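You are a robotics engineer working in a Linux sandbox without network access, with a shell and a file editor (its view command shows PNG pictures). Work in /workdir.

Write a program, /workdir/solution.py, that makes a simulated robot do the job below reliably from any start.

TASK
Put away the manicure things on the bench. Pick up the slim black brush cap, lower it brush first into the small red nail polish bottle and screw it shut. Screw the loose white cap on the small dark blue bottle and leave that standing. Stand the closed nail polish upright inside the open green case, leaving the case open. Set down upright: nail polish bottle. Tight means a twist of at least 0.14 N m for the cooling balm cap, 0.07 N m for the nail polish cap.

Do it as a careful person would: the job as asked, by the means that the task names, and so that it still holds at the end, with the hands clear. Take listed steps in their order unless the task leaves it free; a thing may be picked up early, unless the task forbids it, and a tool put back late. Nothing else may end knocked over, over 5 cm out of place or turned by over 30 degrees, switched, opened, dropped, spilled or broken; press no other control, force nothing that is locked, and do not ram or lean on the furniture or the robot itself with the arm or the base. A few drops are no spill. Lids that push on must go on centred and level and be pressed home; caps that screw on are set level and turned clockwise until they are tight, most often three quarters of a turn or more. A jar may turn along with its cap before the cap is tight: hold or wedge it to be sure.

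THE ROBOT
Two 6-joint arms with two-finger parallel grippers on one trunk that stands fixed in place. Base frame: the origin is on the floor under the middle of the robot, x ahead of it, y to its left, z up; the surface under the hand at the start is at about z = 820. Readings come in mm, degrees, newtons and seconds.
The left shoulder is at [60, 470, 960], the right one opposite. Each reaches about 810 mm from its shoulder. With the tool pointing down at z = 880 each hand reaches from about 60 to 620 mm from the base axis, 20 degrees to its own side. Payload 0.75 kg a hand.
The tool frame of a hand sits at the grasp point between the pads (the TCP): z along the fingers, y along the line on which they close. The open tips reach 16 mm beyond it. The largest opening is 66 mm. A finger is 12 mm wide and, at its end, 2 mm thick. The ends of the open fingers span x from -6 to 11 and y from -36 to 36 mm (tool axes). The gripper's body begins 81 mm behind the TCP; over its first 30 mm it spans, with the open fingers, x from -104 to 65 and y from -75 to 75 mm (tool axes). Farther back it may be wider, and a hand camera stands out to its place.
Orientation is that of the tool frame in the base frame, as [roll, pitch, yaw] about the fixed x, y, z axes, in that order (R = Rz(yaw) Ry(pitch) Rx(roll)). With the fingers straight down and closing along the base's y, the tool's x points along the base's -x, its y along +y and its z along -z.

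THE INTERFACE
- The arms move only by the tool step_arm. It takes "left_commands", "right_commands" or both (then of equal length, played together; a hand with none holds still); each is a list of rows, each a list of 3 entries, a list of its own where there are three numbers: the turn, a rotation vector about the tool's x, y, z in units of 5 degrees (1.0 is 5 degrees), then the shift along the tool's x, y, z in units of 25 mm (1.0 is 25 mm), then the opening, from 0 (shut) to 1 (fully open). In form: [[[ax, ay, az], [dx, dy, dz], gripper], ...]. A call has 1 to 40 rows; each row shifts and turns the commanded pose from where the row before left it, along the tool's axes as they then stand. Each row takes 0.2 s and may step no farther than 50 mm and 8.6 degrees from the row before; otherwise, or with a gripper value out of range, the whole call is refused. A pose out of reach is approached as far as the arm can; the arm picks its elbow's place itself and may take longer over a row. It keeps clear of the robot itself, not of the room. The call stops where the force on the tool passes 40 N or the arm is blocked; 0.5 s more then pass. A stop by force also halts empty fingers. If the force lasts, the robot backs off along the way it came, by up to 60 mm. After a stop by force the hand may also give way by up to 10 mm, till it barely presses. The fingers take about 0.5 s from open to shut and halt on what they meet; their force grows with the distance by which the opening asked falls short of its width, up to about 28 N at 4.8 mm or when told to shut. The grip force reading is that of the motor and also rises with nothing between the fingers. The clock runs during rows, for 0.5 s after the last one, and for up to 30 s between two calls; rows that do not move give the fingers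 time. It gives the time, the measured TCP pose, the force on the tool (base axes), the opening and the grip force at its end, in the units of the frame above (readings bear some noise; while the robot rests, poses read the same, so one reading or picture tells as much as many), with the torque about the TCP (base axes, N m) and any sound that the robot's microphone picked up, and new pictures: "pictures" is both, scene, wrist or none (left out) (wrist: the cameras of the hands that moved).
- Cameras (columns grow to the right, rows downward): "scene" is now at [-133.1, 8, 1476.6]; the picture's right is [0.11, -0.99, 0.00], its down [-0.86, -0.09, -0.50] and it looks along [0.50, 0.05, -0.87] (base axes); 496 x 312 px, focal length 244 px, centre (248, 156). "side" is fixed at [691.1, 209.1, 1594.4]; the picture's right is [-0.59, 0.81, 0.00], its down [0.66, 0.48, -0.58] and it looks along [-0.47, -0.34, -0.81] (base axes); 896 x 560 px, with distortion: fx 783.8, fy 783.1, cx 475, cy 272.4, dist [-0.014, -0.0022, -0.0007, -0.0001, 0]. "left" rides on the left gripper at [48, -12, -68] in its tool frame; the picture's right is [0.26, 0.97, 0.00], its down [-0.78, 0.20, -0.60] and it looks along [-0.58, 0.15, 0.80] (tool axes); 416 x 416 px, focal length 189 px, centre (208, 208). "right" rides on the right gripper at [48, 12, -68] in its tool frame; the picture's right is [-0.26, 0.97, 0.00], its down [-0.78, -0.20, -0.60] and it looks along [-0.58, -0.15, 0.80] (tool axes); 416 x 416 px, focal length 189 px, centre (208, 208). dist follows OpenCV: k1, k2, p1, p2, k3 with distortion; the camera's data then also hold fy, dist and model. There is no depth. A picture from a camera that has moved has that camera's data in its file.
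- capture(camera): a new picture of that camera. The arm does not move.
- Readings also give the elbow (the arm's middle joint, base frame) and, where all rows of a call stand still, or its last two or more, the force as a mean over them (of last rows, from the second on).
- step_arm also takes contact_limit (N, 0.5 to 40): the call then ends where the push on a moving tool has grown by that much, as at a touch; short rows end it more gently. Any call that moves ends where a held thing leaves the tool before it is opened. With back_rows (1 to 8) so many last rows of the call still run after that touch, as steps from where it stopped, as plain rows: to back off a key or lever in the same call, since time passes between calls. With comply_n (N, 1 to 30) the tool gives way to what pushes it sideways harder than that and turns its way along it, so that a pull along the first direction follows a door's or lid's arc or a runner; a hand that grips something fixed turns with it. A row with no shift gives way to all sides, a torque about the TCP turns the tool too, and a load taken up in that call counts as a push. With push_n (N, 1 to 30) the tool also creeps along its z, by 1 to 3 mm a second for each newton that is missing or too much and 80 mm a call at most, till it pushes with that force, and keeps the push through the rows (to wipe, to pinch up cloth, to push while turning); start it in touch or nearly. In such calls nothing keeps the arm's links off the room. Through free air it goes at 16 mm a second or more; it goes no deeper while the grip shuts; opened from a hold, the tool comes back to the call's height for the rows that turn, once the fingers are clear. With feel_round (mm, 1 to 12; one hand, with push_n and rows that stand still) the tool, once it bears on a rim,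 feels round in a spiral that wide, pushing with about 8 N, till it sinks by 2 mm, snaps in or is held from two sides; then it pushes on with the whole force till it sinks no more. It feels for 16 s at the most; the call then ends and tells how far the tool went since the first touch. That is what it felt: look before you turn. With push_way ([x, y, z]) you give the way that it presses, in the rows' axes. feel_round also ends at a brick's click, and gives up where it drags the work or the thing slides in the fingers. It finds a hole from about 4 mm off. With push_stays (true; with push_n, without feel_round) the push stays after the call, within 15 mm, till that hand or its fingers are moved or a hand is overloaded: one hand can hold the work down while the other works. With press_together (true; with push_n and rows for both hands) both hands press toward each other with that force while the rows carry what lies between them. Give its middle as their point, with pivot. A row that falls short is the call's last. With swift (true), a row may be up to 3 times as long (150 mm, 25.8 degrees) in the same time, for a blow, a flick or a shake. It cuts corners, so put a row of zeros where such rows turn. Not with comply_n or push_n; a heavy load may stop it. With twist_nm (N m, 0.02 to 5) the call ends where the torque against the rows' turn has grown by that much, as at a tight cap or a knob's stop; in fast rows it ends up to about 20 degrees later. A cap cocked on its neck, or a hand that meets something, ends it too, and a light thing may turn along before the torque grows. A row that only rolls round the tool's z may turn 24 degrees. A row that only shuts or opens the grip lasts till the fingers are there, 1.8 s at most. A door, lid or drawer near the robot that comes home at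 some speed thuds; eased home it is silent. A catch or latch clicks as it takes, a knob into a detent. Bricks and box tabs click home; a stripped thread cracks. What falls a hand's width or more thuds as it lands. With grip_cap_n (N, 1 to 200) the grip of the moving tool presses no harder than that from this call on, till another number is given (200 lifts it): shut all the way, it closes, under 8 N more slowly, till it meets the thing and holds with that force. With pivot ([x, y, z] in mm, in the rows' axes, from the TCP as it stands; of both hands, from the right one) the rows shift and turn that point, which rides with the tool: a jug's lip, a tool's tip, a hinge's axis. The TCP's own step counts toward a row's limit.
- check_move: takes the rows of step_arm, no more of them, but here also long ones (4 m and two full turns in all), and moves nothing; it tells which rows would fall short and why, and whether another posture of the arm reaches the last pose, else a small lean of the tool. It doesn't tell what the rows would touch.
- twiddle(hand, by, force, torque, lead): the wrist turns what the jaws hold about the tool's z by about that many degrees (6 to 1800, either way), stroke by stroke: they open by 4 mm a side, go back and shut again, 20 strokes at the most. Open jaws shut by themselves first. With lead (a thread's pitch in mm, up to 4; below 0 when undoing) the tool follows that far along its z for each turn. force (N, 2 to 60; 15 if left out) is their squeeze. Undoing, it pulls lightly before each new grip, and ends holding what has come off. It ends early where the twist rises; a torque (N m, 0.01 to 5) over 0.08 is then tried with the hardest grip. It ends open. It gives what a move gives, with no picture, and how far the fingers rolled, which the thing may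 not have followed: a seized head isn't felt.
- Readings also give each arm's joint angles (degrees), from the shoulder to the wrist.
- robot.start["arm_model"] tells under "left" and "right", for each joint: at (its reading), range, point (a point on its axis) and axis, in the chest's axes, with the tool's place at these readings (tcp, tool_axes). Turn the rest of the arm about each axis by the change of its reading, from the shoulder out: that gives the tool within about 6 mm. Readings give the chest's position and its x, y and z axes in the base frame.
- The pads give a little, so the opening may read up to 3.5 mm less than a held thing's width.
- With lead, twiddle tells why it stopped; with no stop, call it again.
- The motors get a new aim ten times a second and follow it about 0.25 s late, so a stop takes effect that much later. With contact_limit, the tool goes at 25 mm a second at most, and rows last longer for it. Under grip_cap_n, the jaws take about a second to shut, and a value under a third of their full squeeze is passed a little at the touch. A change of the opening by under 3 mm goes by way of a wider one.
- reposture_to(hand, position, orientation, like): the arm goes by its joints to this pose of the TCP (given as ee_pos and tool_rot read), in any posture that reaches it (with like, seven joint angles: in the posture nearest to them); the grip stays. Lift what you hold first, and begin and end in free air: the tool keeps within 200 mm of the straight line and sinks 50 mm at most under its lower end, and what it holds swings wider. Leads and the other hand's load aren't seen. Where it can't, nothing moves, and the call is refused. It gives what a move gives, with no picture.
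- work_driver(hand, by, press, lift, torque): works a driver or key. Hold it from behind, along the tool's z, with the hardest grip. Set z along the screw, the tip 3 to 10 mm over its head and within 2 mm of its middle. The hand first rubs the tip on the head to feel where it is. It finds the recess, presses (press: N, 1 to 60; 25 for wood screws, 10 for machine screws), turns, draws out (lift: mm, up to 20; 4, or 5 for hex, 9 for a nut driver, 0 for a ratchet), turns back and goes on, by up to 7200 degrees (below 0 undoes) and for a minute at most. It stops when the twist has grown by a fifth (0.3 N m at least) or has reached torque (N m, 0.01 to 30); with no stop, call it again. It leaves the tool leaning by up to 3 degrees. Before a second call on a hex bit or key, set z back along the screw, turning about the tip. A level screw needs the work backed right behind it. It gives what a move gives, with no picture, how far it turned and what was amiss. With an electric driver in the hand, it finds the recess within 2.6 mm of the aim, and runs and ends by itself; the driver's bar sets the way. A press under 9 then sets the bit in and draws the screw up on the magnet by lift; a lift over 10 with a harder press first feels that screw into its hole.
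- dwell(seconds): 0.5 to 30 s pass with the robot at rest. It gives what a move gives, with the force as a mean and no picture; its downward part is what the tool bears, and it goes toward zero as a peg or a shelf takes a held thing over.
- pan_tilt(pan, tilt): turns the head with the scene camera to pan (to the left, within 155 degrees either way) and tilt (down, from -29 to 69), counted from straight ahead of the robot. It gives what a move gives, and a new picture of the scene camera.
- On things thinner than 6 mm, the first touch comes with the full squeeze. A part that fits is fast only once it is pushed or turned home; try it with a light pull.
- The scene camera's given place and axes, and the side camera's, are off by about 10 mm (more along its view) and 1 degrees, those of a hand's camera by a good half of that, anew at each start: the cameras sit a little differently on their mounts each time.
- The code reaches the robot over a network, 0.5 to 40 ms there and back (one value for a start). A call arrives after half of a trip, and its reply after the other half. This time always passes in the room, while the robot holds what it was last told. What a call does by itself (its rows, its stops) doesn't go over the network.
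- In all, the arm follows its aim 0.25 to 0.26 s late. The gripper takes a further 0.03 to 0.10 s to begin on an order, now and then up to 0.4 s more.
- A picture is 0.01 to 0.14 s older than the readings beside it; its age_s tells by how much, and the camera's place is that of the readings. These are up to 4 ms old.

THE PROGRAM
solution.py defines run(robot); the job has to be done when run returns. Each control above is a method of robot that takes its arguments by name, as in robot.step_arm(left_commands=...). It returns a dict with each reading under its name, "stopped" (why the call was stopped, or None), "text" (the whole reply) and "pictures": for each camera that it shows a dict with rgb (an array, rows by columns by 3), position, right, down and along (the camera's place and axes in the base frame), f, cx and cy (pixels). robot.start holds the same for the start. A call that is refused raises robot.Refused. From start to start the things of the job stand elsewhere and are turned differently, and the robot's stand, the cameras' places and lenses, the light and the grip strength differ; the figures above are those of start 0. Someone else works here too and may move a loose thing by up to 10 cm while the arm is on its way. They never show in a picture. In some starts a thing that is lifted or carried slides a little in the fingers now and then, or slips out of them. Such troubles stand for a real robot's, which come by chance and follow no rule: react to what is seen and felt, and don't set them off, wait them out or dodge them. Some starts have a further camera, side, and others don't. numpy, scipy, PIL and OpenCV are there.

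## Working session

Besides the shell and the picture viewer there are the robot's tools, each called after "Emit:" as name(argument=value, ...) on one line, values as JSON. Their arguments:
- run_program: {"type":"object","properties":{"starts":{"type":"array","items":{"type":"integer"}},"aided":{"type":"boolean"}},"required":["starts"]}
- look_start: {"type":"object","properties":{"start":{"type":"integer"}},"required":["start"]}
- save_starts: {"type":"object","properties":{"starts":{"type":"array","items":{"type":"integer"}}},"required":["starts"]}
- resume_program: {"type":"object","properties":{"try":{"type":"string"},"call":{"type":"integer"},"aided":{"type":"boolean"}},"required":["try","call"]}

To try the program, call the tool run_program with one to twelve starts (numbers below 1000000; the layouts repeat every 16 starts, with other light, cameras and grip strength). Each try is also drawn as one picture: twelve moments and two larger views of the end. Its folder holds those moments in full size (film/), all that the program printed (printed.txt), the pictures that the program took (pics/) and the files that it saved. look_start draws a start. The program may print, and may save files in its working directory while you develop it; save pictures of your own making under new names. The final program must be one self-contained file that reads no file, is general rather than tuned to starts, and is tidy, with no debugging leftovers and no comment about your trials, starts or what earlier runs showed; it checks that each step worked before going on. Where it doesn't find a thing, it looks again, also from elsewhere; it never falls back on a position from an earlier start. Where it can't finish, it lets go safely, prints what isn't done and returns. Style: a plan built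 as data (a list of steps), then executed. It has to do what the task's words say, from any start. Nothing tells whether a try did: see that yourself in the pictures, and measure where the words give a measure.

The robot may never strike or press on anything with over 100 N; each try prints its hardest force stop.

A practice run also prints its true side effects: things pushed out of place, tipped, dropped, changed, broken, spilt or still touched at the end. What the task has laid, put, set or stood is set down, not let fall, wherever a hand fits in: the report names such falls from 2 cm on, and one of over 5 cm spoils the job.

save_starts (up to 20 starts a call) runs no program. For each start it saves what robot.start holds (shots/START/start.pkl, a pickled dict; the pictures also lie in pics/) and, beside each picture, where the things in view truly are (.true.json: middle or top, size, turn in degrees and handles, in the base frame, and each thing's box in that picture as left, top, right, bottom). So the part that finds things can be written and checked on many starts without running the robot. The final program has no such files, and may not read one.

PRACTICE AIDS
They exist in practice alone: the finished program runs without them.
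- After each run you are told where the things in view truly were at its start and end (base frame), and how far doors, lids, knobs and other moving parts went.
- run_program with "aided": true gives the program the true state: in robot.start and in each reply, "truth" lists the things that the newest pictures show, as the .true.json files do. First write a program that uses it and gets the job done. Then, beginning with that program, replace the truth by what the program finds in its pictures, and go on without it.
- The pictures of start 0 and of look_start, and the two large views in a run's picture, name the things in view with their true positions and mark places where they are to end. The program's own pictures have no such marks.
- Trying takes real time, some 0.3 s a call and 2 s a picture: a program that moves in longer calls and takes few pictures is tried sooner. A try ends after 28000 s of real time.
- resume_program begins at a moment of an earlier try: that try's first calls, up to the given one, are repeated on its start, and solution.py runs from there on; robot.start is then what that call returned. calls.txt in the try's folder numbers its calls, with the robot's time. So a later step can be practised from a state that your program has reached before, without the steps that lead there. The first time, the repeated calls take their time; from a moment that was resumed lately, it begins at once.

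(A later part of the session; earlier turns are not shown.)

```bash
cd /workdir; cat src/a_geom.py src/b_robot.py
```

```text
import collections
import copy
import itertools

import cv2
import numpy as np
from scipy.ndimage import map_coordinates
from scipy.spatial import cKDTree
from scipy.spatial.transform import Rotation

HANDS = ("left", "right")
UP = np.array([0.0, 0.0, 1.0])
DOWN = np.diag([-1.0, 1.0, -1.0])


class Trouble(Exception):
    """A step did not work out."""


# ------------------------------------------------------------------ geometry

def turn(vector):
    """Rotation matrix of a rotation vector in degrees."""
    return cv2.Rodrigues(np.radians(np.asarray(vector, float)))[0]


def turn_of(matrix):
    return Rotation.from_matrix(matrix).as_rotvec(degrees=True)


def yaw(angle):
    return turn([0, 0, angle])


def norm(vector):
    return float(np.linalg.norm(vector))


def unit(vector):
    return np.asarray(vector, float) / (norm(vector) + 1e-12)


def wrap(angle, period=360.0):
    return (angle + period / 2) % period - period / 2


def bearing(vector):
    return float(np.degrees(np.arctan2(vector[1], vector[0])))


def angle_between(a, b):
    return float(np.degrees(np.arctan2(norm(np.cross(a, b)), np.dot(a, b))))


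def swing(a, b):
    """The shortest rotation that takes direction a to direction b."""
    return turn(unit(np.cross(a, b)) * angle_between(a, b))


class Pose:
    """A rigid transform: place p in mm and axes R."""

    def __init__(self, p=(0, 0, 0), R=None):
        self.p = np.array(p, float)
        self.R = np.eye(3) if R is None else np.array(R, float)

    def __matmul__(self, other):
        return Pose(self.p + self.R @ other.p, self.R @ other.R)

    def __call__(self, points):
        return np.asarray(points, float) @ self.R.T + self.p

    def inverse(self):
        return Pose(-self.R.T @ self.p, self.R.T)

    def shifted(self, shift):
        return Pose(self.p + shift, self.R)

    def backed(self, distance):
        return self.shifted(-distance * self.R[:, 2])

    def toward(self, other, part):
        return Pose(self.p + part * (other.p - self.p),
                    self.R @ turn(part * turn_of(self.R.T @ other.R)))


def least_squares(residuals, x, spread, rounds=4, scale=2.0, centre=None):
    """Robust Gauss-Newton fit with a Gaussian prior; gives the fit and its covariance."""
    x = np.array(x, float)
    spread = np.asarray(spread, float)
    centre = x.copy() if centre is None else centre
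    for _ in range(rounds):
        r = residuals(x)
        J = np.stack([(residuals(x + 1e-3 * e) - r) / 1e-3 for e in np.eye(len(x))], 1)
        w = 1 / (1 + (r / scale) ** 2)
        H = J.T @ (J * w[:, None]) + np.diag(spread ** -2)
        x = x - np.linalg.solve(H, J.T @ (w * r) + (x - centre) / spread ** 2)
    return x, np.linalg.inv(H)


# ---------------------------------------------------------------- kinematics

class Chain:
    """The six joints of one arm: waist, shoulder, elbow and a spherical wrist."""

    def __init__(self, model, chest):
        used = [j for j, axis in enumerate(model["axis"]) if norm(axis) > 0.5]
        self.used = used
        points = np.array(model["point"])[used] + chest
        self.limits = np.array(model["range"])[used]
        self.shoulder = points[1]
        self.upper = norm(points[2] - points[1])
        self.fore = norm(points[4] - points[2])
        self.hand = norm(np.array(model["tcp"]) + chest - points[4])
        self.sense = np.sign(model["axis"][used[0]][2])
        rise = (points[2] - points[1])[2] / self.upper
        ahead = np.cross(model["axis"][used[1]], UP) @ (points[2] - points[1])
        self.crook = np.sign(ahead) * np.degrees(np.arccos(rise)) - model["at"][used[1]]

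    def links(self, q):
        """The elbow's place, the wrist's place and the tool's pose at joint angles q."""
        s = self.sense
        R = yaw(s * q[0])
        elbow = self.shoulder + R @ turn([0, q[1] + self.crook, 0])[:, 2] * self.upper
        R = R @ turn([0, q[1] + q[2], 0])
        wrist = elbow + R[:, 2] * self.fore
        R = R @ yaw(s * q[3]) @ turn([0, q[4], 0]) @ yaw(s * q[5])
        return elbow, wrist, Pose(wrist + R[:, 2] * self.hand, R)

    def forward(self, q):
        return self.links(q)[2]

    def stretch(self, pose):
        """How far the wrist is from the arm's full stretch, in mm."""
        return self.upper + self.fore - norm(pose.p - pose.R[:, 2] * self.hand - self.shoulder)

    def inverse(self, pose):
        """Joint angles for a pose, elbow up and wrist bent down."""
        d = pose.p - pose.R[:, 2] * self.hand - self.shoulder
        a, b, c = self.upper, self.fore, min(norm(d), self.upper + self.fore - 0.01)
        heading = bearing(d)
        bend = np.degrees(np.arccos(np.clip((c * c - a * a - b * b) / (2 * a * b), -1, 1)))
        lean = angle_between(d, UP) - np.degrees(np.arcsin(b * np.sin(np.radians(bend)) / c))
        W = (yaw(heading) @ turn([0, lean + bend, 0])).T @ pose.R
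        s = self.sense
        return np.array([s * heading, lean - self.crook, bend + self.crook,
                         s * bearing(W[:, 2]), angle_between(W[:, 2], UP),
                         s * bearing([-W[2, 0], W[2, 1]])])


# ----------------------------------------------------------------- the robot

FULL_OPEN = 66.0
BLOCKED = 10.0  # the cost from which a pose or a way counts as impossible
ROLL_END = 166.0
JOINT_LAG = np.array([0.06, 0.60, 0.20, 0.07, 0.12, 0.15])  # degrees lost to friction
JOINT_FINE = np.array([0.06, 0.06, 0.1, 0.04, 0.04, 0.4])  # degrees not worth a move


class Arm:
    """One arm with its calibration: joint offsets, sag and the hand camera's mount."""

    def __init__(self, hand, start):
        self.hand = hand
        self.side = 1.0 if hand == "left" else -1.0
        self.chain = Chain(start["arm_model"][hand], np.round(start["chest position"]))
        self.errors = np.zeros(len(CALIBRATION_SPREAD))
        self.read(start)
        self.slack = np.zeros(6)
        self.grip = self.width
        picture = start["pictures"][hand]
        axes = np.c_[picture["right"], picture["down"], picture["along"]]
        camera = Pose(picture["position"], Rotation.from_matrix(axes).as_matrix())
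        self.mount = self.chain.forward(self.q).inverse() @ camera

    def read(self, reply):
        axes = Rotation.from_euler("xyz", reply[self.hand + "_tool_rot"], degrees=True)
        self.q = self.chain.inverse(Pose(reply[self.hand + "_ee_pos"], axes.as_matrix()))
        self.width = reply[self.hand + "_width"]
        self.force = np.array(reply.get(self.hand + "_mean force", reply[self.hand + "_force"]))
        self.moment = np.array(reply[self.hand + "_moment"])

    def offsets(self, q, errors=None):
        """What has to be added to the read joint angles q to get the true ones."""
        e = self.errors if errors is None else errors
        fore, hand = np.sin(np.radians([q[1] + q[2], q[1] + q[2] + q[4]]))
        bracket = np.radians(q[5])
        sag = [0, e[12] * np.sin(np.radians(q[1])), e[13] * (fore - 1),
               e[14] * np.sin(bracket), e[15] * hand + e[16] * np.cos(bracket), 0]
        return e[:6] + sag

    def tool_at(self, q, errors=None):
        return self.chain.forward(q + self.offsets(q, errors))

    def eye(self, errors=None):
        """The camera's pose in the tool frame."""
        e = self.errors if errors is None else errors
        return Pose(self.mount.p + e[6:9], turn(e[9:12]) @ self.mount.R)

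    @property
    def pose(self):
        return self.tool_at(self.q)

    @property
    def aim(self):
        """The joint angles that the motors are pulling toward."""
        return self.q + self.slack

    @property
    def roll(self):
        """How far the last joint has turned clockwise."""
        return self.chain.sense * self.q[5]

    @property
    def torque(self):
        """The last motor's clockwise torque, friction included."""
        return -self.moment @ self.chain.forward(self.q).R[:, 2]

    def holds(self, grip):
        return self.grip == 0 and self.width > 0.45 * grip.width

    def joints_for(self, pose):
        """The joint readings at which the tool truly has this pose."""
        q = self.chain.inverse(pose)
        q = q - self.offsets(q - self.errors[:6])
        q[5] = wrap(q[5])
        return q

    def strain(self, pose):
        """How awkward a pose is for the arm: near 0 if easy, BLOCKED or more if out of reach."""
        spare = self.chain.stretch(pose)
        if not 10 < spare < 400:
            return BLOCKED
        q = self.joints_for(pose)
        low, high = self.chain.limits.T
        if q[4] < 16 or abs(q[3]) > 75 or np.any((q < low + 4) | (q > high - 4)):
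            return BLOCKED
        return (max(0, 35 - spare) / 25) ** 2 + 0.4 * (q[3] / 60) ** 2 + (max(0, 35 - q[4]) / 25) ** 2

    def reaches(self, pose):
        return self.strain(pose) < BLOCKED

    def heading(self, place):
        return bearing(np.asarray(place)[:2] - self.chain.shoulder[:2])

    def facing(self, place, lean=0.0, roll=0.0, swerve=0.0):
        """A pose at a place, fingers down, leaning away from the shoulder and rolled clockwise."""
        return Pose(place, yaw(self.heading(place) + swerve) @ turn([0, -lean, 0]) @ DOWN @ yaw(roll))

    def path(self, q, speed, start=None):
        """Joint aims along a straight line from the present aim to q, one for each row."""
        start = self.aim if start is None else start
        plain = np.array([1, 1, 1, 1, 1, 0])
        a, b = self.chain.forward(start * plain), self.chain.forward(q * plain)
        swung, rolled = norm(turn_of(a.R.T @ b.R)), abs(q[5] - start[5])
        rows = int(max(norm(b.p - a.p) / (0.2 * speed), (swung + rolled) / 8.0)) + 1
        aims = []
        for part in np.arange(1, rows + 1) / rows:
            roll = self.chain.sense * (start[5] + part * (q[5] - start[5]))
            aims.append(self.chain.inverse(a.toward(b, part) @ Pose(R=yaw(roll))))
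        return aims

    def path_to(self, q, speed, start=None):
        """Joint aims that end at the readings q, allowing for each joint's friction."""
        way = q - (self.q if start is None else start)
        kept = self.aim if start is None else q
        return self.path(np.where(abs(way) > JOINT_FINE, q + JOINT_LAG * np.sign(way), kept), speed, start)

    def rows(self, aims):
        """Rows for step_arm that pass through these aims, and the slack that they leave in the joints."""
        rows, last, q = [], self.chain.forward(self.aim), self.q
        for aim in aims:
            pose = self.chain.forward(aim)
            step = last.inverse() @ pose
            rows.append([list(turn_of(step.R) / 5), list(step.p / 25),
                         float(np.clip(self.grip / FULL_OPEN, 0, 1))])
            last, q = pose, np.clip(q, aim - JOINT_LAG, aim + JOINT_LAG)
        return rows, aims[-1] - q


class Rig:
    """Both arms, moved in true coordinates."""

    def __init__(self, robot):
        self.robot = robot
        self.arms = [Arm(hand, robot.start) for hand in HANDS]

    def other(self, arm):
        return self.arms[arm is self.arms[0]]

    def play(self, paths, rest=0, **options):
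        """Play joint aims for one or both arms; tells whether a twist limit ended them."""
        length = max(len(aims) for aims in paths.values()) + rest
        paths = {arm: arm.rows(aims + [aims[-1]] * (length - len(aims))) for arm, aims in paths.items()}
        for first in range(0, length, 40):
            commands = {arm.hand + "_commands": rows[first:first + 40] for arm, (rows, _) in paths.items()}
            try:
                reply = self.robot.step_arm(**commands, **options)
            except self.robot.Refused as refusal:
                raise Trouble(f"a move was refused: {refusal}")
            for arm in self.arms:
                arm.read(reply)
            for arm, (_, slack) in paths.items():
                arm.slack = slack * (not reply["stopped"])
            if reply["stopped"] and "twist_nm" in options and "torque" in reply["stopped"]:
                return True
            if reply["stopped"]:
                raise Trouble("a move was " + reply["stopped"])
        return False

    def move(self, goals, speed=120.0, rest=1):
        """Move in a straight line to {arm: pose}."""
        self.play({arm: arm.path_to(arm.joints_for(pose), speed) for arm, pose in goals.items()}, rest)

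    def shift(self, arm, shift, point=(0, 0, 0), level=False, speed=40.0):
        """Shift a point of the tool without turning the aim; if level, the height is left to itself."""
        aim, goal, step = arm.chain.forward(arm.aim), arm.pose(point) + shift, np.zeros(3)
        for _ in range(25):
            q = arm.chain.inverse(aim.shifted(step))
            reached = arm.tool_at(np.clip(arm.q, q - JOINT_LAG, q + JOINT_LAG))
            step += 0.7 * (goal - reached(point)) * [1, 1, not level]
        self.play({arm: arm.path(arm.chain.inverse(aim.shifted(step)), speed)})

    def settle(self, arm, pose, within=0.6, height=1.2, point=(0, 0, 0), speed=50.0, tries=9):
        """Move until a point of the tool lies so near to where the pose puts it, across and in height."""
        bearing_up = arm.force[2]
        for n in range(tries):
            off, askew = pose(point) - arm.pose(point), norm(turn_of(arm.pose.R.T @ pose.R))
            if norm(off) > 40 or askew > (1.2 if n < 2 else 3.0):
                self.move({arm: pose}, speed)
            elif norm(off[:2]) > within or abs(off[2]) > height:
                self.shift(arm, off, point, level=abs(off[2]) < height, speed=speed)
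            else:
                return
            if arm.force[2] > max(bearing_up, 0) + 24:
                self.shift(arm, UP * 6)
                raise Trouble("the hand met something")

    def twist(self, arm, degrees, step=8.0, **options):
        """Roll the tool clockwise, by a step each row."""
        rolls = np.linspace(0, degrees, int(degrees / step) + 2)[1:]
        return self.play({arm: [arm.aim + [0, 0, 0, 0, 0, arm.chain.sense * r] for r in rolls]}, 1, **options)

    def set_grip(self, arm, width):
        arm.grip = width
        self.play({arm: [arm.aim]}, 3)

    def look(self, arm):
        return View(arm, self.robot.capture(camera=arm.hand)["pictures"][arm.hand])
```

```bash
cd /workdir; cat src/c_calib.py src/d_shapes.py
```

```text
# --------------------------------------------------- pictures and calibration

# Joint offsets, camera place, camera turn and sag terms: how far each may be off.
CALIBRATION_SPREAD = np.array([1.2, 0.7, 0.7, 3, 2, 4] + [5] * 3 + [0.5] * 3 + [0.3, 0.2, 0.06, 0.2, 0.06])
BENCH_ABOUT = 820.0

# The straight edges of a finger's outline near its tip: x, y beyond the half opening, z.
FINGER_EDGES = np.array([[[13.0, 12.26, -8.46], [8.09, 1.98, 15.54]],
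                         [[6.5, 0.17, 15.54], [-1.72, 0.14, 15.54]],
                         [[-1.72, 0.14, 15.54], [-14.51, 3.63, -20.46]]])
FINGER_BODY = np.array([[8.1, 0, 15.6], [8.1, 2, 15.6], [-1.8, 0, 15.6], [-1.8, 2, 15.6],
                        [17.5, 21.5, -30], [17.5, 4.5, -30], [-18, 4.5, -30], [-18, 21.5, -30],
                        [22, 32, -50], [22, 6.5, -50], [-22, 6.5, -50], [-22, 32, -50]])


def finger(points, side, width):
    return (points + [0, width / 2, 0]) * [1, side, 1]


def sample(image, pixels):
    return map_coordinates(image, [pixels[..., 1], pixels[..., 0]], order=1, mode="nearest")


def find_edges(image, pixels, normals, reach, either_way=False):
    """Along each normal, the nearby place where the image rises most, and that rise."""
    t = np.arange(-reach - 2, reach + 2.01, 0.25)
    values = sample(image, pixels[:, None] + t[:, None] * normals[:, None])
    rise, t = values[:, 8:] - values[:, :-8], t[4:-4]
    rise = abs(rise) if either_way else rise
    best = np.argmax((rise * (1 - 0.3 * abs(t) / reach))[:, 4:-4], 1) + 4
    peak = rise[np.arange(len(pixels)), best]
    weight = np.maximum(rise - 0.5 * peak[:, None], 0) * (abs(np.arange(len(t)) - best[:, None]) <= 7)
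    offset = (weight * t).sum(1) / (weight.sum(1) + 1e-9)
    return pixels + normals * offset[:, None], peak


class View:
    """A picture of a hand camera, balanced so that the bench is white."""

    def __init__(self, arm, picture):
        self.arm, self.q, self.width = arm, arm.q.copy(), arm.width
        self.f = picture["f"]
        self.centre = np.array([picture["cx"], picture["cy"]]) - 0.5
        rgb = np.asarray(picture["rgb"], np.float32)
        self.size = np.array(rgb.shape[1::-1])
        upper = rgb[:rgb.shape[0] // 2].reshape(-1, 3)
        light = upper[upper.mean(1) >= np.percentile(upper.mean(1), 50)]
        self.rgb = rgb / np.median(light, 0)
        self.grey = self.rgb.mean(2)
        self.smooth = cv2.GaussianBlur(self.rgb, (0, 0), 0.8)
        self.tint = np.ptp(self.smooth, axis=2) / (self.grey + 1e-3)
        self.rough = cv2.morphologyEx(self.smooth.mean(2), cv2.MORPH_GRADIENT, np.ones((3, 3)))
        self.bench = (self.grey > 0.45) & (self.tint < 0.2)
        self.update()

    def update(self):
        self.tool = self.arm.tool_at(self.q)
        self.camera = self.tool @ self.arm.eye()
        self.hidden = self.cover([self.tool(finger(FINGER_BODY, side, self.width)) for side in (-1, 1)])
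        self.cues, self.masks = {}, {}

    def cue(self, tone):
        if tone not in self.cues:
            self.cues[tone] = tone.cue(*cv2.split(self.rgb))
        return self.cues[tone]

    def tinted(self, tone):
        if tone not in self.masks:
            self.masks[tone] = tone.test(*cv2.split(self.smooth)) & ~self.hidden
        return self.masks[tone]

    def blobs(self, tone):
        """The pixels that speak for a thing of this tone; a white one is lighter than the bench around it."""
        if not tone.either_way:
            return np.float32(self.tinted(tone))
        blue = self.smooth[..., 2]
        around = cv2.medianBlur(np.uint8(np.clip(blue * 160, 0, 255)), 51) / 160
        return np.float32(self.tinted(tone) * (around > 0.7) * np.clip((blue - around - 0.03) / 0.06, 0, 1))

    def project(self, points, camera=None):
        camera = camera or self.camera
        local = (np.asarray(points) - camera.p) @ camera.R
        return local[..., :2] / np.maximum(local[..., 2:], 1.0) * self.f + self.centre

    def on_level(self, pixels, z, camera=None):
        """Where the rays through these pixels meet the level z."""
        camera = camera or self.camera
        flat = (np.asarray(pixels) - self.centre) / self.f
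        rays = np.concatenate([flat, np.ones(flat.shape[:-1] + (1,))], -1) @ camera.R.T
        return camera.p + rays * (z - camera.p[2]) / np.minimum(rays[..., 2:], -1e-3)

    def inside(self, pixels, margin=2):
        return np.all((pixels > margin) & (pixels < self.size - 1 - margin), -1)

    def shows(self, pixels):
        """Which pixels lie in the picture and clear of the fingers."""
        shown = self.inside(pixels, 4)
        shown[shown] = ~self.hidden[tuple(np.round(pixels[shown]).astype(int).T[::-1])]
        return shown

    def sees(self, point):
        return angle_between(point - self.camera.p, self.camera.R[:, 2]) < 56

    def cover(self, clouds):
        """Mask of what some convex clouds of points hide."""
        mask = np.zeros(self.grey.shape, np.uint8)
        for cloud in clouds:
            if np.min((cloud - self.camera.p) @ self.camera.R[:, 2]) > 5:
                cv2.fillConvexPoly(mask, cv2.convexHull(np.int32(np.round(self.project(cloud)))), 1)
        return cv2.dilate(mask, np.ones((5, 5), np.uint8)) > 0

    def behind(self, clouds):
        """This view with more of it counted as hidden."""
        view = copy.copy(self)
        view.hidden, view.masks = self.hidden | self.cover(clouds), {}
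        return view

    def from_above(self, images, corner, shape, z, step=1.0):
        """Resample images on a level grid; the last result marks the cells that are seen well."""
        x, y = np.meshgrid(corner[0] + step * np.arange(shape[1]), corner[1] + step * np.arange(shape[0]))
        pixels = self.project(np.stack([x, y, np.full_like(x, z)], -1)).astype(np.float32)
        steep = np.hypot(x - self.camera.p[0], y - self.camera.p[1]) < 1.5 * (self.camera.p[2] - z)
        maps = [cv2.remap(np.float32(image), pixels[..., 0], pixels[..., 1], cv2.INTER_LINEAR)
                for image in images]
        return maps + [steep & self.inside(pixels)]


class Grain:
    """The grain of the bench top as one view shows it, at 1 mm a cell."""

    SIZE = 420

    def __init__(self, view, z):
        self.view, self.z = view, z
        self.corner = np.round(view.on_level(view.centre * [1, 0.62], z)[:2]) - self.SIZE // 2
        clean = cv2.erode(np.uint8(view.bench), np.ones((7, 7), np.uint8))
        shade, clean, seen = view.from_above([np.log(view.rgb[..., 1:].mean(2) + 0.02), clean],
                                             self.corner, (self.SIZE,) * 2, z)
        self.valid = np.float32((clean > 0.99) & seen)
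        fine, coarse = (cv2.GaussianBlur(shade * self.valid, (0, 0), s)
                        / (cv2.GaussianBlur(self.valid, (0, 0), s) + 1e-6) for s in (1.2, 4.0))
        self.image = np.clip((fine - coarse) * self.valid, -0.04, 0.04)

    def match(self, other, search, half=16):
        """Pixels of the two views that show the same spots of the bench, or None."""
        dx, dy = (self.corner - other.corner).astype(int)
        wide, found = half + search, []
        for y, x in itertools.product(range(half, self.SIZE - half, 22), repeat=2):
            u, v = x + dx, y + dy
            if min(u, v) < wide or max(u, v) >= self.SIZE - wide:
                continue
            patch = np.s_[y - half:y + half + 1, x - half:x + half + 1]
            if (self.valid[patch].mean() < 0.9
                    or other.valid[v - half:v + half + 1, u - half:u + half + 1].mean() < 0.75):
                continue
            score = cv2.matchTemplate(other.image[v - wide:v + wide + 1, u - wide:u + wide + 1],
                                      self.image[patch], cv2.TM_CCOEFF_NORMED)
            _, best, _, (i, j) = cv2.minMaxLoc(score)
            if best < 0.6 or not (0 < i < 2 * search and 0 < j < 2 * search):
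                continue
            s = score[j - 1:j + 2, i - 1:i + 2].astype(float)
            mixed = (s[2, 2] + s[0, 0] - s[0, 2] - s[2, 0]) / 4
            curve = [[s[1, 2] + s[1, 0] - 2 * best, mixed], [mixed, s[2, 1] + s[0, 1] - 2 * best]]
            if np.linalg.det(curve) > 1e-9:
                fine = -np.linalg.solve(curve, [s[1, 2] - s[1, 0], s[2, 1] - s[0, 1]]) / 2
                found.append([x, y, x + i - search + fine[0], y + j - search + fine[1]])
        if len(found) < 8:
            return None
        found = np.array(found) + np.tile(self.corner, 2)
        _, good = cv2.findHomography(found[:, :2], found[:, 2:], cv2.RANSAC, 1.2)
        if good is None or good.sum() < 8:
            return None
        found = found[good.ravel() > 0]
        z = np.full(len(found), self.z)
        return self.view.project(np.c_[found[:, :2], z]), other.view.project(np.c_[found[:, 2:], z])


def finger_outline(view, eye):
    """Points on the fingers' straight edges (tool frame), their pixels and outward normals."""
    points, normals = [], []
    for side in (-1, 1):
        for a, b in finger(FINGER_EDGES, side, view.width):
            along = unit(np.diff(view.project([a, b], eye), axis=0)[0])
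            parts = np.linspace(0.15, 0.85, 5 if a[2] == b[2] else 10)
            points += [a + part * (b - a) for part in parts]
            normals += [-side * np.array([along[1], -along[0]])] * len(parts)
    return np.array(points), view.project(points, eye), np.array(normals)


class Calibration:
    """Fits both arms' errors and the bench's height to the bench's grain and the fingers' outlines."""

    def __init__(self, arms):
        self.arms = arms
        self.z = BENCH_ABOUT
        self.views, self.matches, self.outlines = [], [], []

    def find_mount(self, arm, views):
        """Place the camera on its hand from pictures of the open, empty fingers."""
        def contrast(shift):
            eye = Pose(arm.mount.p + shift, arm.mount.R)
            total = 0.0
            for view, (points, _, normals) in zip(views, outlines):
                pixels = view.project(points, eye)
                total += np.sum(np.minimum(sample(view.grey, pixels + 3 * normals), 0.6)
                                - np.minimum(sample(view.grey, pixels - 3 * normals), 0.6))
            return total

        outlines = [finger_outline(view, arm.mount) for view in views]
        grid = itertools.product(np.arange(-15, 16, 2.0), np.arange(-14, 15, 2.0), range(-15, 16, 5))
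        arm.errors[6:9] = max(grid, key=contrast)
        for reach in (5, 3, 2):
            edges = [self.finger_edges(view, reach) for view in views]
            arm.errors, _ = least_squares(
                lambda e: np.concatenate([self.finger_misfit(edge, e) for edge in edges]),
                arm.errors, CALIBRATION_SPREAD, centre=np.zeros_like(arm.errors))
        self.outlines += edges

    @staticmethod
    def finger_edges(view, reach):
        points, pixels, normals = finger_outline(view, view.arm.eye())
        found, rise = find_edges(view.grey, pixels, normals, reach)
        good = (rise > 0.25) & (sample(view.grey, found - 2 * normals) < 0.4)
        return view, points[good], found[good], normals[good]

    @staticmethod
    def finger_misfit(edge, errors):
        view, points, found, normals = edge
        return np.sum((view.project(points, view.arm.eye(errors)) - found) * normals, 1) / 0.5

    def add(self, views, searches=(4,)):
        """Match new views with the nearest others and fit everything anew."""
        older, kept = list(self.views), list(self.matches)
        self.views += views
        for search in searches:
            for view in views:
                view.update()
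            spots = np.array([v.on_level(v.centre * [1, 0.6], self.z) for v in self.views])
            pairs = set()
            for i in range(len(older), len(self.views)):
                order = [j for j in np.argsort(np.linalg.norm(spots - spots[i], axis=1)) if j != i]
                across = [j for j in order if self.views[j].arm is not self.views[i].arm]
                pairs |= {(min(i, j), max(i, j)) for j in order[:4] + across[:1]}
            grains = {i: Grain(self.views[i], self.z) for i in set(itertools.chain(*pairs))}
            found = [(self.views[i], self.views[j], grains[i].match(grains[j], search)) for i, j in pairs]
            self.matches = kept + [match for match in found if match[2]]
            self.fit(scale=2.0 if search < 10 else 6.0, rounds=3 if search < 10 else 7)

    def fit(self, scale, rounds):
        n = len(CALIBRATION_SPREAD)

        def misfit(x):
            errors = {arm: x[k * n:(k + 1) * n] for k, arm in enumerate(self.arms)}
            eyes = {arm: arm.eye(e) for arm, e in errors.items()}
            cameras = {v: v.arm.tool_at(v.q, errors[v.arm]) @ eyes[v.arm] for v in self.views}
            parts = [(b.project(a.on_level(in_a, x[-1], cameras[a]), cameras[b]) - in_b).ravel() / 1.5
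                     for a, b, (in_a, in_b) in self.matches]
            return np.concatenate(parts + [self.finger_misfit(e, errors[e[0].arm]) for e in self.outlines])

        x = np.concatenate([arm.errors for arm in self.arms] + [[self.z]])
        x, _ = least_squares(misfit, x, np.r_[CALIBRATION_SPREAD, CALIBRATION_SPREAD, 3.0], rounds, scale,
                             centre=np.r_[np.zeros(2 * n), BENCH_ABOUT])
        for k, arm in enumerate(self.arms):
            arm.errors = x[k * n:(k + 1) * n]
        self.z = x[-1]
        self.error = 1.5 * float(np.median(abs(misfit(x))))
        for view in self.views:
            view.update()


# -------------------------------------------------------- shapes of the things

# A colour: a test for its pixels, a value that rises across its outline, and the least such rise.
Tone = collections.namedtuple("Tone", "test cue weakest either_way", defaults=[False])

RED = Tone(lambda r, g, b: (r > 1.7 * g + 0.03) & (r > 1.45 * b), lambda r, g, b: g - r, 0.1)
BLUE = Tone(lambda r, g, b: (b > 1.22 * r + 0.02) & (b > 1.12 * g) & (r < 0.7),
            lambda r, g, b: np.minimum(r, b), 0.1)
GREEN = Tone(lambda r, g, b: (g > 1.07 * r) & (g > 1.14 * b) & (r > 0.88 * b),
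             lambda r, g, b: (r + b) / 2 - g, 0.05)
BLACK = Tone(lambda r, g, b: (r + g + b < 1.0) & (abs(r - b) < 0.09) & (abs(r - g) < 0.06),
             lambda r, g, b: (r + g + b) / 3, 0.12)
WHITE = Tone(lambda r, g, b: (g > 0.3) & (abs(r - g) < 0.15 * g) & (b > 0.88 * g) & (b < 1.3 * g),
             lambda r, g, b: (r + g + b) / 3, 0.05, either_way=True)
HOLE = Tone(None, lambda r, g, b: r, 0.12)

CIRCLE = np.array([[np.cos(a), np.sin(a)] for a in np.arange(32) * np.pi / 16])


def subdivide(points, step=4.0):
    """The same polyline with its points at most a step apart."""
    points = np.asarray(points, float)
    pieces = [np.linspace(a, b, int(norm(b - a) / step) + 1, endpoint=False)
              for a, b in zip(points, points[1:])]
    return np.vstack(pieces + [points[-1:]])


def sweep(loop, *profile):
    """The surface made by a loop that is scaled and raised as the (scale, z) pairs tell."""
    size = np.abs(loop).max()
    return np.vstack([np.c_[loop * radius / size, np.full(len(loop), z)]
                      for radius, z in subdivide(np.array(profile) * [size, 1])])


def cushion(half, bulge):
    """A square whose sides bulge outward."""
    t = np.linspace(-1, 1, 9)[:-1]
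    side = np.c_[half - bulge * t * t, (half - bulge) * t]
    return np.vstack([side @ yaw(angle)[:2, :2].T for angle in (0, 90, 180, 270)])


def rounded(a, b, radius):
    """A rectangle with half sides a and b and round corners."""
    loop = radius * CIRCLE + np.sign(CIRCLE[np.arange(32) // 8 * 8 + 4]) * [a - radius, b - radius]
    return subdivide(np.r_[loop, loop[:1]], 5.0)[:-1]


class Shape:
    """A form that stands on z = 0: convex parts and upward rims, each a pair of points and tone.

    It looks the same after a turn by its period, in degrees; that of a round one is 1.
    """

    def __init__(self, parts, rims=(), period=1):
        self.parts, self.rims, self.period = list(parts), list(rims), period
        self.points = np.vstack([points for points, _ in parts])
        self.height = self.points[:, 2].max()
        self.radius = np.abs(self.points[:, :2]).max()
        self.middle = UP * self.height / 2

    def topped(self, cap, z):
        """This shape with a cap whose foot is at the height z."""
        def raised(items):
            return [(points + UP * z, tone) for points, tone in items]
        return Shape(self.parts + raised(cap.parts), raised(cap.rims), self.period)


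SQUARE, OBLONG = cushion(13.1, 2.4), rounded(49.7, 34, 17)
LID_HINGE = Pose([0, 34, 37.7], turn([-120, 0, 0])) @ Pose([0, -34, 0])
POLISH = Shape([(sweep(SQUARE, (0.92, 0), (1, 2), (1, 31), (0.86, 33), (0.3, 35.5)), RED)],
               [(sweep(SQUARE, (0.3, 35.5)), HOLE)], period=90)
BRUSH = Shape([(sweep(CIRCLE, (7.3, 28.3), (7.3, 58.2), (6.2, 59.7)), BLACK),
               (sweep(CIRCLE[::4], (1.5, 0), (1.7, 9)), RED)])
BALM = Shape([(sweep(CIRCLE, (15, 0), (15.6, 2), (15.6, 36), (14, 41), (11.5, 47)), BLUE),
              (sweep(CIRCLE, (8.4, 52), (8.4, 68.3)), BLUE)])
BALM_CAP = Shape([(sweep(CIRCLE, (11.45, 0), (11.45, 17.4)), WHITE)], [(sweep(CIRCLE, (11.45, 17.4)), WHITE)])
CASE = Shape([(sweep(OBLONG, (1, 0), (1, 35.7)), GREEN),
              (LID_HINGE(sweep(OBLONG, (1, -1.3), (1, 2.3), (0.05, 2.3))), GREEN)], period=360)


# --------------------------------------------------- fitting shapes to pictures

class Sighting:
    """How a shape at a pose should look in a view, and the edges found along that outline."""

    def __init__(self, shape, pose, view, reach):
        self.view, self.tried, self.hulls = view, 0, []
        above = pose.inverse()(view.camera.p)[2] - 10
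        rims = [(points, tone) for points, tone in shape.rims if points[0, 2] < above]
        for points, tone in shape.parts + rims:
            pixels = np.float32(view.project(pose(points)))
            order = cv2.convexHull(pixels, returnPoints=False).ravel()
            self.hulls.append((points[order], pixels[order], tone))
        del self.hulls[len(self.hulls) * int(view.sees(pose(shape.middle))):]
        self.parts = self.hulls[:len(shape.parts)]
        found = [[np.zeros((0, n))] for n in (3, 2, 2)]
        for k, (corners, pixels, tone) in enumerate(self.hulls):
            points, normals = self.along(corners, pixels)
            spots = view.project(pose(points))
            keep = view.shows(spots)
            for j, (_, other, _) in enumerate(self.parts):
                if j != k < len(self.parts):
                    keep &= [cv2.pointPolygonTest(other, spot, True) < -1.5 for spot in spots.tolist()]
            if keep.any():
                edges, rise = find_edges(view.cue(tone), spots[keep], normals[keep], reach, tone.either_way)
                for column, values in zip(found, (points[keep], edges, normals[keep])):
                    column.append(values[rise > tone.weakest])
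                self.tried += keep.sum()
        self.points, self.edges, self.normals = map(np.vstack, found)

    @staticmethod
    def along(corners, pixels):
        """Points about two pixels apart along a hull, and its outward normals there."""
        steps = np.roll(pixels, -1, 0) - pixels
        lengths = np.linalg.norm(steps, axis=1) + 1e-6
        ends = np.r_[0, np.cumsum(lengths)]
        at = np.linspace(0.1, ends[-1], int(np.clip(ends[-1] / 2, 8, 90)), endpoint=False)
        i = np.clip(np.searchsorted(ends, at) - 1, 0, len(steps) - 1)
        part = ((at - ends[i]) / lengths[i])[:, None]
        points = corners[i] + part * (np.roll(corners, -1, 0)[i] - corners[i])
        return points, steps[i][:, ::-1] * [1, -1] / lengths[i][:, None]

    def misfit(self, pose):
        return np.sum((self.view.project(pose(self.points)) - self.edges) * self.normals, 1)

    def colour_share(self):
        """How much of what lies inside the outline has the shape's colours."""
        right, whole = np.zeros((2,) + self.view.grey.shape, bool)
        for _, pixels, tone in self.parts:
            inside = cv2.fillConvexPoly(np.zeros(whole.shape, np.uint8), np.int32(np.round(pixels)), 1) > 0
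            whole |= inside & ~self.view.hidden
            right |= inside & self.view.tinted(tone)
        return right.sum() / (whole.sum() + 1)


def fit_shape(shape, views, pose, spread, reaches=(6, 3, 2), axes=np.eye(3)):
    """Fit a shape's pose to its outline in some views, and score how well they bear it out (0 to 1).

    The spread tells how far it may shift along and turn about the given axes.
    """
    spread = np.array(spread, float)
    if shape.period == 1:
        spread[3:] *= abs(pose.R[:, 2] @ axes) < 0.95
    free, middle = np.flatnonzero(spread), pose(shape.middle)

    def posed(x):
        change = np.zeros(6)
        change[free] = x
        R = turn(axes @ change[3:]) @ pose.R
        return Pose(middle + axes @ change[:3] - R @ shape.middle, R)

    def misfit(x):
        at = posed(x)
        return np.concatenate([sighting.misfit(at) for sighting in sightings]) / 0.6

    x = np.zeros(len(free))
    for reach in reaches:
        sightings = [Sighting(shape, posed(x), view, reach) for view in views]
        if sum(len(sighting.points) for sighting in sightings) < 10:
            return pose, 0.0
        x, _ = least_squares(misfit, x, spread[free], 3, scale=reach / 2, centre=np.zeros(len(free)))
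    scores = sorted((np.sum(abs(s.misfit(posed(x))) < 1) / max(s.tried, 24) * min(1, s.colour_share() / 0.6),
                     min(s.tried, 60)) for s in sightings if s.tried)
    values, weights = np.transpose(scores[len(scores) // 3:])
    return posed(x), float(values @ weights / weights.sum())


def best_fit(shape, views, starts, spread, axes=np.eye(3)):
    """The best of the fits from several starting poses; an earlier start wins a near tie."""
    fits = [fit_shape(shape, views, start, spread, (7, 4, 2), axes) for start in starts]
    top = max(score for _, score in fits)
    return next(fit for fit in fits if fit[1] >= top - 0.03)
```

```bash
cd /workdir; cat src/e_search.py src/f_space.py src/g_world.py
```

```text
# ------------------------------------------------------- searching the bench

ON_BENCH = [10, 10, 0, 0, 0, 15]  # how far a resting thing's fit may shift and turn
SEEN, SURE = 0.45, 0.7  # the scores from which a fit counts as the thing, and beyond doubt


def best_views(views, point, count=4):
    """The nearest views that show a point."""
    showing = [view for view in views if view.sees(point) and view.shows(view.project([point]))[0]]
    return sorted(showing, key=lambda view: norm(view.camera.p - point))[:count]


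def likely_places(views, tone, size, z):
    """Places on the level z where the views agree on a blob of this tone and size, best first."""
    corner, cells, step = np.array([200.0, -500.0]), (334, 160), 3.0
    votes, seen = np.zeros((2,) + cells, np.float32)
    for view in views:
        blob, hidden, near = view.from_above([view.blobs(tone), view.hidden], corner, cells, z, step)
        votes += blob * near
        seen += near * (1 - hidden)
    votes /= np.maximum(seen, 1)
    blobs = cv2.GaussianBlur(votes, (0, 0), size / step / 2) - cv2.GaussianBlur(votes, (0, 0), size / step * 1.3)
    rows, columns = np.nonzero((blobs == cv2.dilate(blobs, np.ones((7, 7)))) & (blobs > 0.02))
    order = np.argsort(-blobs[rows, columns])
    return [np.r_[corner + step * np.array([columns[i], rows[i]]), z] for i in order]


def overlap_fits(shape, views, rests):
    """Shift each resting pose to where most of the shape falls on its colour; the best come first."""
    points = np.vstack([part for part, tone in shape.parts if tone is shape.parts[0][1]])
    points = points[np.linspace(0, len(points) - 1, 90).astype(int)]
    steps = np.linspace(-1, 1, 11) * shape.radius
    shifts = np.array(list(itertools.product(steps, steps, [0])))
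    clouds = np.array([rest(points) for rest in rests])[:, None] + shifts[:, None]
    right, seen = 0.0, 20.0
    for view in views:
        pixels = view.project(clouds)
        shown = view.shows(pixels)
        right += np.sum(sample(view.blobs(shape.parts[0][1]), pixels) * shown, -1)
        seen += shown.sum(-1)
    share = right / seen
    return [rests[i].shifted(shifts[share[i].argmax()]) for i in np.argsort(-share.max(1))]


def find(shape, views, bench, fallen=False, near=None, within=300):
    """Search some views for a shape that stands on the bench, or lies on it; gives its pose and score."""
    core, tone = shape.parts[0]
    middle = UP * (core[:, 2].min() + core[:, 2].max()) / 2
    if fallen:
        rests = [Pose(UP * shape.radius, yaw(angle) @ turn([0, 90, 0])) for angle in range(0, 360, 20)]
    else:
        rests = [Pose(R=yaw(angle)) for angle in range(0, shape.period, 15)]
    level = rests[0](middle)[2] * (1 + tone.either_way)
    places = likely_places(views, tone, shape.radius, bench + level)
    places = [place for place in places if near is None or norm((place - near)[:2]) < within]
    best = None, 0.0
    for place in places[:5]:
        nearest = best_views(views, place)
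        starts = [rest.shifted(np.r_[(place - rest(middle))[:2], bench]) for rest in rests]
        if len(starts) > 6 and nearest:
            starts = overlap_fits(shape, nearest, starts)[:4]
        fits = [fit_shape(shape, nearest[:3], start, ON_BENCH, (7, 4)) for start in starts]
        fit = fit_shape(shape, nearest, max(fits, key=lambda fit: fit[1])[0], ON_BENCH, (3, 2))
        best = max(best, fit, key=lambda fit: fit[1])
        if best[1] > SURE:
            break
    return best


def clutter_cells(views, bench, things, step=6.0):
    """The spots of the bench that are taken by anything but the job's things."""
    corner, cells = np.array([280.0, -500.0]), (168, 72)
    bare, seen = np.zeros((2,) + cells)
    for view in views:
        known = view.hidden | view.cover([thing.pose(thing.shape.points) for thing in things])
        known = cv2.dilate(np.uint8(known), np.ones((5, 5)))
        plain = cv2.morphologyEx(np.uint8((view.grey > 0.72) & (view.tint < 0.12) & (view.rough < 0.08)),
                                 cv2.MORPH_OPEN, np.ones((7, 7)))
        plain, known, near = view.from_above([plain, known], corner, cells, bench + 3, step)
        bare += plain * near * (known == 0)
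        seen += near * (known == 0)
    taken = np.uint8((seen >= 2) & (bare < np.minimum(1.5, 0.3 * seen)))
    count, labels = cv2.connectedComponents(taken)
    own = cKDTree(np.vstack([thing.pose(thing.shape.points)[:, :2] for thing in things]))
    patches = [corner + step * np.argwhere(labels == label)[:, ::-1] for label in range(1, count)]
    patches = [patch for patch in patches if len(patch) >= 6 and own.query(patch)[0].max() > 48]
    spots = np.vstack(patches + [corner])
    return spots[own.query(spots)[0] > 16]


# ------------------------------------------------------------- keeping clear

LOW_CLUTTER, TALL_CLUTTER = 92.0, 185.0  # other things surely reach the first height and may reach the second


def box(x, y, z, step=12.0):
    """Points on the faces of a box."""
    axes = [np.linspace(low, high, int((high - low) / step) + 2) for low, high in (x, y, z)]
    grid = np.array(list(itertools.product(*axes)))
    return grid[np.any((grid == grid.min(0)) | (grid == grid.max(0)), 1)]


PALM = np.vstack([box((-106, -25), (-30, 30), (-124, -85)), box((-25, 25), (-75, 75), (-111, -81)),
                  box((33, 65), (-30, 30), (-111, -52)), box((-40, 40), (-40, 40), (-220, -111), 20)])
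FINGER = np.vstack([subdivide([[tip, y * 2, 15.6], [x * 18, 4.5 + y * 17, -30], [x * 22, 6.5 + y * 35, -81]], 6)
                    for x, tip in ((-1, -1.8), (0, 3.1), (1, 8.1)) for y in (0, 1)])


class Body:
    """A hand and its load as points in the tool frame, with the gaps they keep to things and to the bench."""

    def __init__(self, width, load=np.zeros((0, 3))):
        fingers = np.vstack([finger(FINGER, side, width) for side in (-1, 1)])
        self.points = np.vstack([PALM, fingers, load])
        self.gaps = np.r_[np.full(len(PALM), 11.0), 4.5 - fingers[:, 2] / 16, np.full(len(load), 4.0)]
        self.floors = np.r_[np.full(len(PALM), 10.0), np.full(len(fingers), 1.0), np.full(len(load), -9.0)]


class Space:
    """What a hand has to keep clear of: the bench, the clutter on it and some clouds of points."""

    def __init__(self, bench, clutter, clouds):
        self.bench, self.clutter, self.solids = bench, cKDTree(clutter), cKDTree(np.vstack(clouds))

    def risk(self, body, pose, comfort=14.0):
        """0 where a body has room, 1 where it barely has, BLOCKED or more where it may touch."""
        points = pose(body.points)
        heights = points[:, 2] - self.bench
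        beside = self.clutter.query(points[:, :2], distance_upper_bound=40)[0] - body.gaps
        apart = self.solids.query(points, distance_upper_bound=40)[0] - body.gaps
        room = min(apart.min(), np.min(beside[heights < LOW_CLUTTER], initial=40))
        depth = max(-room, np.max(body.floors - heights))
        if depth > 0:
            return BLOCKED + depth
        lowest = np.min(heights[beside < 3], initial=TALL_CLUTTER)
        return max(0, 1 - room / comfort) ** 2 + 3 * np.sqrt((TALL_CLUTTER - lowest) / (TALL_CLUTTER - LOW_CLUTTER))

    def room(self, places):
        """How far places on the bench lie from everything else."""
        low = self.solids.data[self.solids.data[:, 2] < self.bench + 110, :2]
        return cKDTree(np.vstack([low, self.clutter.data])).query(np.asarray(places)[..., :2])[0]


def cheapest(options, further, limit=BLOCKED):
    """Of (cost, option) pairs, the one that is cheapest once further(option) is added; or (limit, None)."""
    best = limit, None
    for cost, option in sorted(options, key=lambda pair: pair[0]):
        if cost >= best[0] - 0.03:
            break
        best = min(best, (cost + further(option), option), key=lambda pair: pair[0])
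    return best


# ------------------------------------------------------ what is on the bench

OPEN, CAPPED, SCREWED, TIGHT = range(4)
SLIDE = 14.0  # how far a carried thing may slide down unnoticed

# Where the fingers take a thing: the height on its axis, the width there, and whether it has flats.
Grip = collections.namedtuple("Grip", "height width square")

# The hands' places for a look over the whole bench: x, y of the left, y of the right.
SURVEY = [(310, (70, -320)), (310, (200, -200)), (310, (330, -70)), (410, (330, -90)), (410, (90, -300))]


class Thing:
    """One of the job's things. It rests at a pose, or an arm holds it, or it is lost from sight."""

    def __init__(self, name, shape, grip=None):
        self.name, self.shape, self.grip = name, shape, grip
        self.home = self.rest = self.arm = self.in_hand = self.held_at = None
        self.lost, self.dropped = True, False

    @property
    def pose(self):
        return self.arm.pose @ self.in_hand if self.arm else self.rest

    @property
    def middle(self):
        return self.pose(self.shape.middle)

    @property
    def upright(self):
        return self.pose.R[2, 2] > 0.95

    @property
    def grips(self):
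        return [self.grip]

    def hand_to(self, arm, pose=None):
        """Note that an arm holds it from now on, or that none does."""
        self.rest = pose or self.pose
        self.arm, self.in_hand = arm, arm and arm.pose.inverse() @ self.rest


class Bottle(Thing):
    """A bottle, which takes in its cap once that is on. Seats are the heights of the cap's foot, loose and screwed."""

    def __init__(self, name, shape, grip, cap, seats, torque):
        super().__init__(name, shape, grip)
        self.bare, self.cap, self.seats, self.torque = shape, cap, seats, torque
        self.reach_stage(OPEN)

    def reach_stage(self, stage):
        self.stage, self.seat = stage, self.seats[stage >= SCREWED]
        self.shape = self.bare.topped(self.cap.shape, self.seat) if stage > OPEN else self.bare
        self.cap_grip = self.cap.grip._replace(height=self.cap.grip.height + self.seat)

    @property
    def grips(self):
        return [self.grip] + [self.cap_grip] * (self.stage >= SCREWED)

    @property
    def held_by_cap(self):
        return bool(self.arm) and self.held_at != self.grip


class World:
    """What is known about the bench and the things on it."""

    def __init__(self, rig):
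        self.rig = rig
        brush = Thing("brush cap", BRUSH, Grip(45, 14.6, False))
        cap = Thing("white cap", BALM_CAP, Grip(11, 22.9, False))
        self.polish = Bottle("nail polish", POLISH, Grip(16, 26.2, True), brush, seats=(10.0, 8.0), torque=0.07)
        self.balm = Bottle("blue bottle", BALM, Grip(21, 31.2, False), cap, seats=(56.3, 53.0), torque=0.14)
        self.case = Thing("green case", CASE)
        self.z, self.clutter = BENCH_ABOUT, None

    @property
    def things(self):
        bottles = [self.polish, self.balm]
        return bottles + [bottle.cap for bottle in bottles if bottle.stage == OPEN] + [self.case]

    @property
    def placed(self):
        return [thing for thing in self.things if thing.pose]

    def load(self, arm):
        return next((thing for thing in self.things if thing.arm is arm), None)

    def body(self, arm):
        thing = self.load(arm)
        if not thing:
            return Body(max(arm.width, arm.grip))
        points = thing.pose(thing.shape.points[::5])
        return Body(arm.width, arm.pose.inverse()(np.vstack([points, points - UP * SLIDE])))

    def space(self, arm=None, without=(), more=()):
        """The obstacles, less some things; for an arm, with the other hand and less its own load."""
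        clouds = [thing.pose(thing.shape.points) for thing in self.placed
                  if thing not in without and not (arm and thing.arm is arm)]
        if arm:
            other = self.rig.other(arm)
            clouds.append(other.pose(Body(other.width).points))
        return Space(self.z, self.clutter, clouds + list(more))

    def look(self, arm):
        other = self.rig.other(arm)
        return self.rig.look(arm).behind([other.pose(finger(FINGER_BODY, side, other.width)) for side in (-1, 1)])

    def survey(self, arms):
        """Look over the bench with some hands."""
        views, tilted = [], turn([0, -20, 0]) @ DOWN
        for x, y in SURVEY:
            self.rig.move({arm: Pose([x, y[arm.side < 0], self.z + 210], tilted) for arm in arms}, 170, 2)
            views += [self.rig.look(arm) for arm in arms]
        return views

    def calibrate(self):
        """Fit the arms' errors to pictures from many postures, and find everything in the same pictures."""
        views, close = self.survey(self.rig.arms), []
        for roll, width in ((-100, FULL_OPEN), (0, 45), (100, FULL_OPEN)):
            for arm in self.rig.arms:
                arm.grip = width
            self.rig.move({arm: arm.facing([350, 200 * arm.side, self.z + 160], roll=-arm.side * roll)
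                           for arm in self.rig.arms}, 170, 2)
            close += [self.rig.look(arm) for arm in self.rig.arms]
        calibration = Calibration(self.rig.arms)
        for arm in self.rig.arms:
            calibration.find_mount(arm, [view for view in close if view.arm is arm])
        calibration.add(views + close, (28, 4))
        self.z = calibration.z
        for thing in self.things:
            self.search(thing, views + close, SEEN)
        self.clutter = clutter_cells(views + close, self.z, self.placed)

    def views_of(self, thing, views):
        """The views, with whatever stands before the thing counted as hidden."""
        def nearer(view):
            return [other.pose(points) for other in self.placed for points, _ in other.shape.parts
                    if other is not thing and not other.lost
                    and norm(other.pose(points.mean(0)) - view.camera.p) < norm(thing.middle - view.camera.p)]
        return [view.behind(nearer(view)) for view in views]

    def confirm(self, thing, views):
        """Fit a resting thing anew; it is lost if the views don't show it there."""
        starts = [thing.pose] + [thing.pose @ Pose(R=yaw(a)) for a in (-30, 30) if thing.shape.period == 90]
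        pose, score = best_fit(thing.shape, self.views_of(thing, views), starts[:1 + 2 * thing.upright], ON_BENCH)
        if score < SEEN:
            thing.lost = True
            self.search(thing, views, SURE, 130)
            raise Trouble(f"the {thing.name} is not where it was")
        thing.rest = pose

    def confirm_held(self, thing, views):
        """Fit anew how a thing sits in the fingers, where it may have slid."""
        tool = thing.arm.pose
        starts = [thing.pose.shifted(-UP * slide) for slide in (0, 7, 14, 21, 28)]
        pose, score = best_fit(thing.shape, self.views_of(thing, views), starts, [3, 0.7, 5, 1, 5, 3], tool.R)
        if score < 0.75 * SEEN:
            raise Trouble(f"the {thing.name} can't be made out in the fingers")
        thing.hand_to(thing.arm, pose)

    def search(self, thing, views, least, within=300):
        """Look for a lost thing in some views, standing or lying; tells whether it was found."""
        near = thing.pose and thing.pose.p
        pose, score = find(thing.shape, views, self.z, False, near, within)
        if score < SURE and thing.grip:
            pose, score = max((pose, score), find(thing.shape, views, self.z, True, near, within),
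                              key=lambda fit: fit[1])
        if score >= least:
            thing.rest, thing.lost = pose, False
            if thing.home is None or thing.upright and not thing.dropped:
                thing.home = pose.p
            thing.dropped = False
        return score >= least
```

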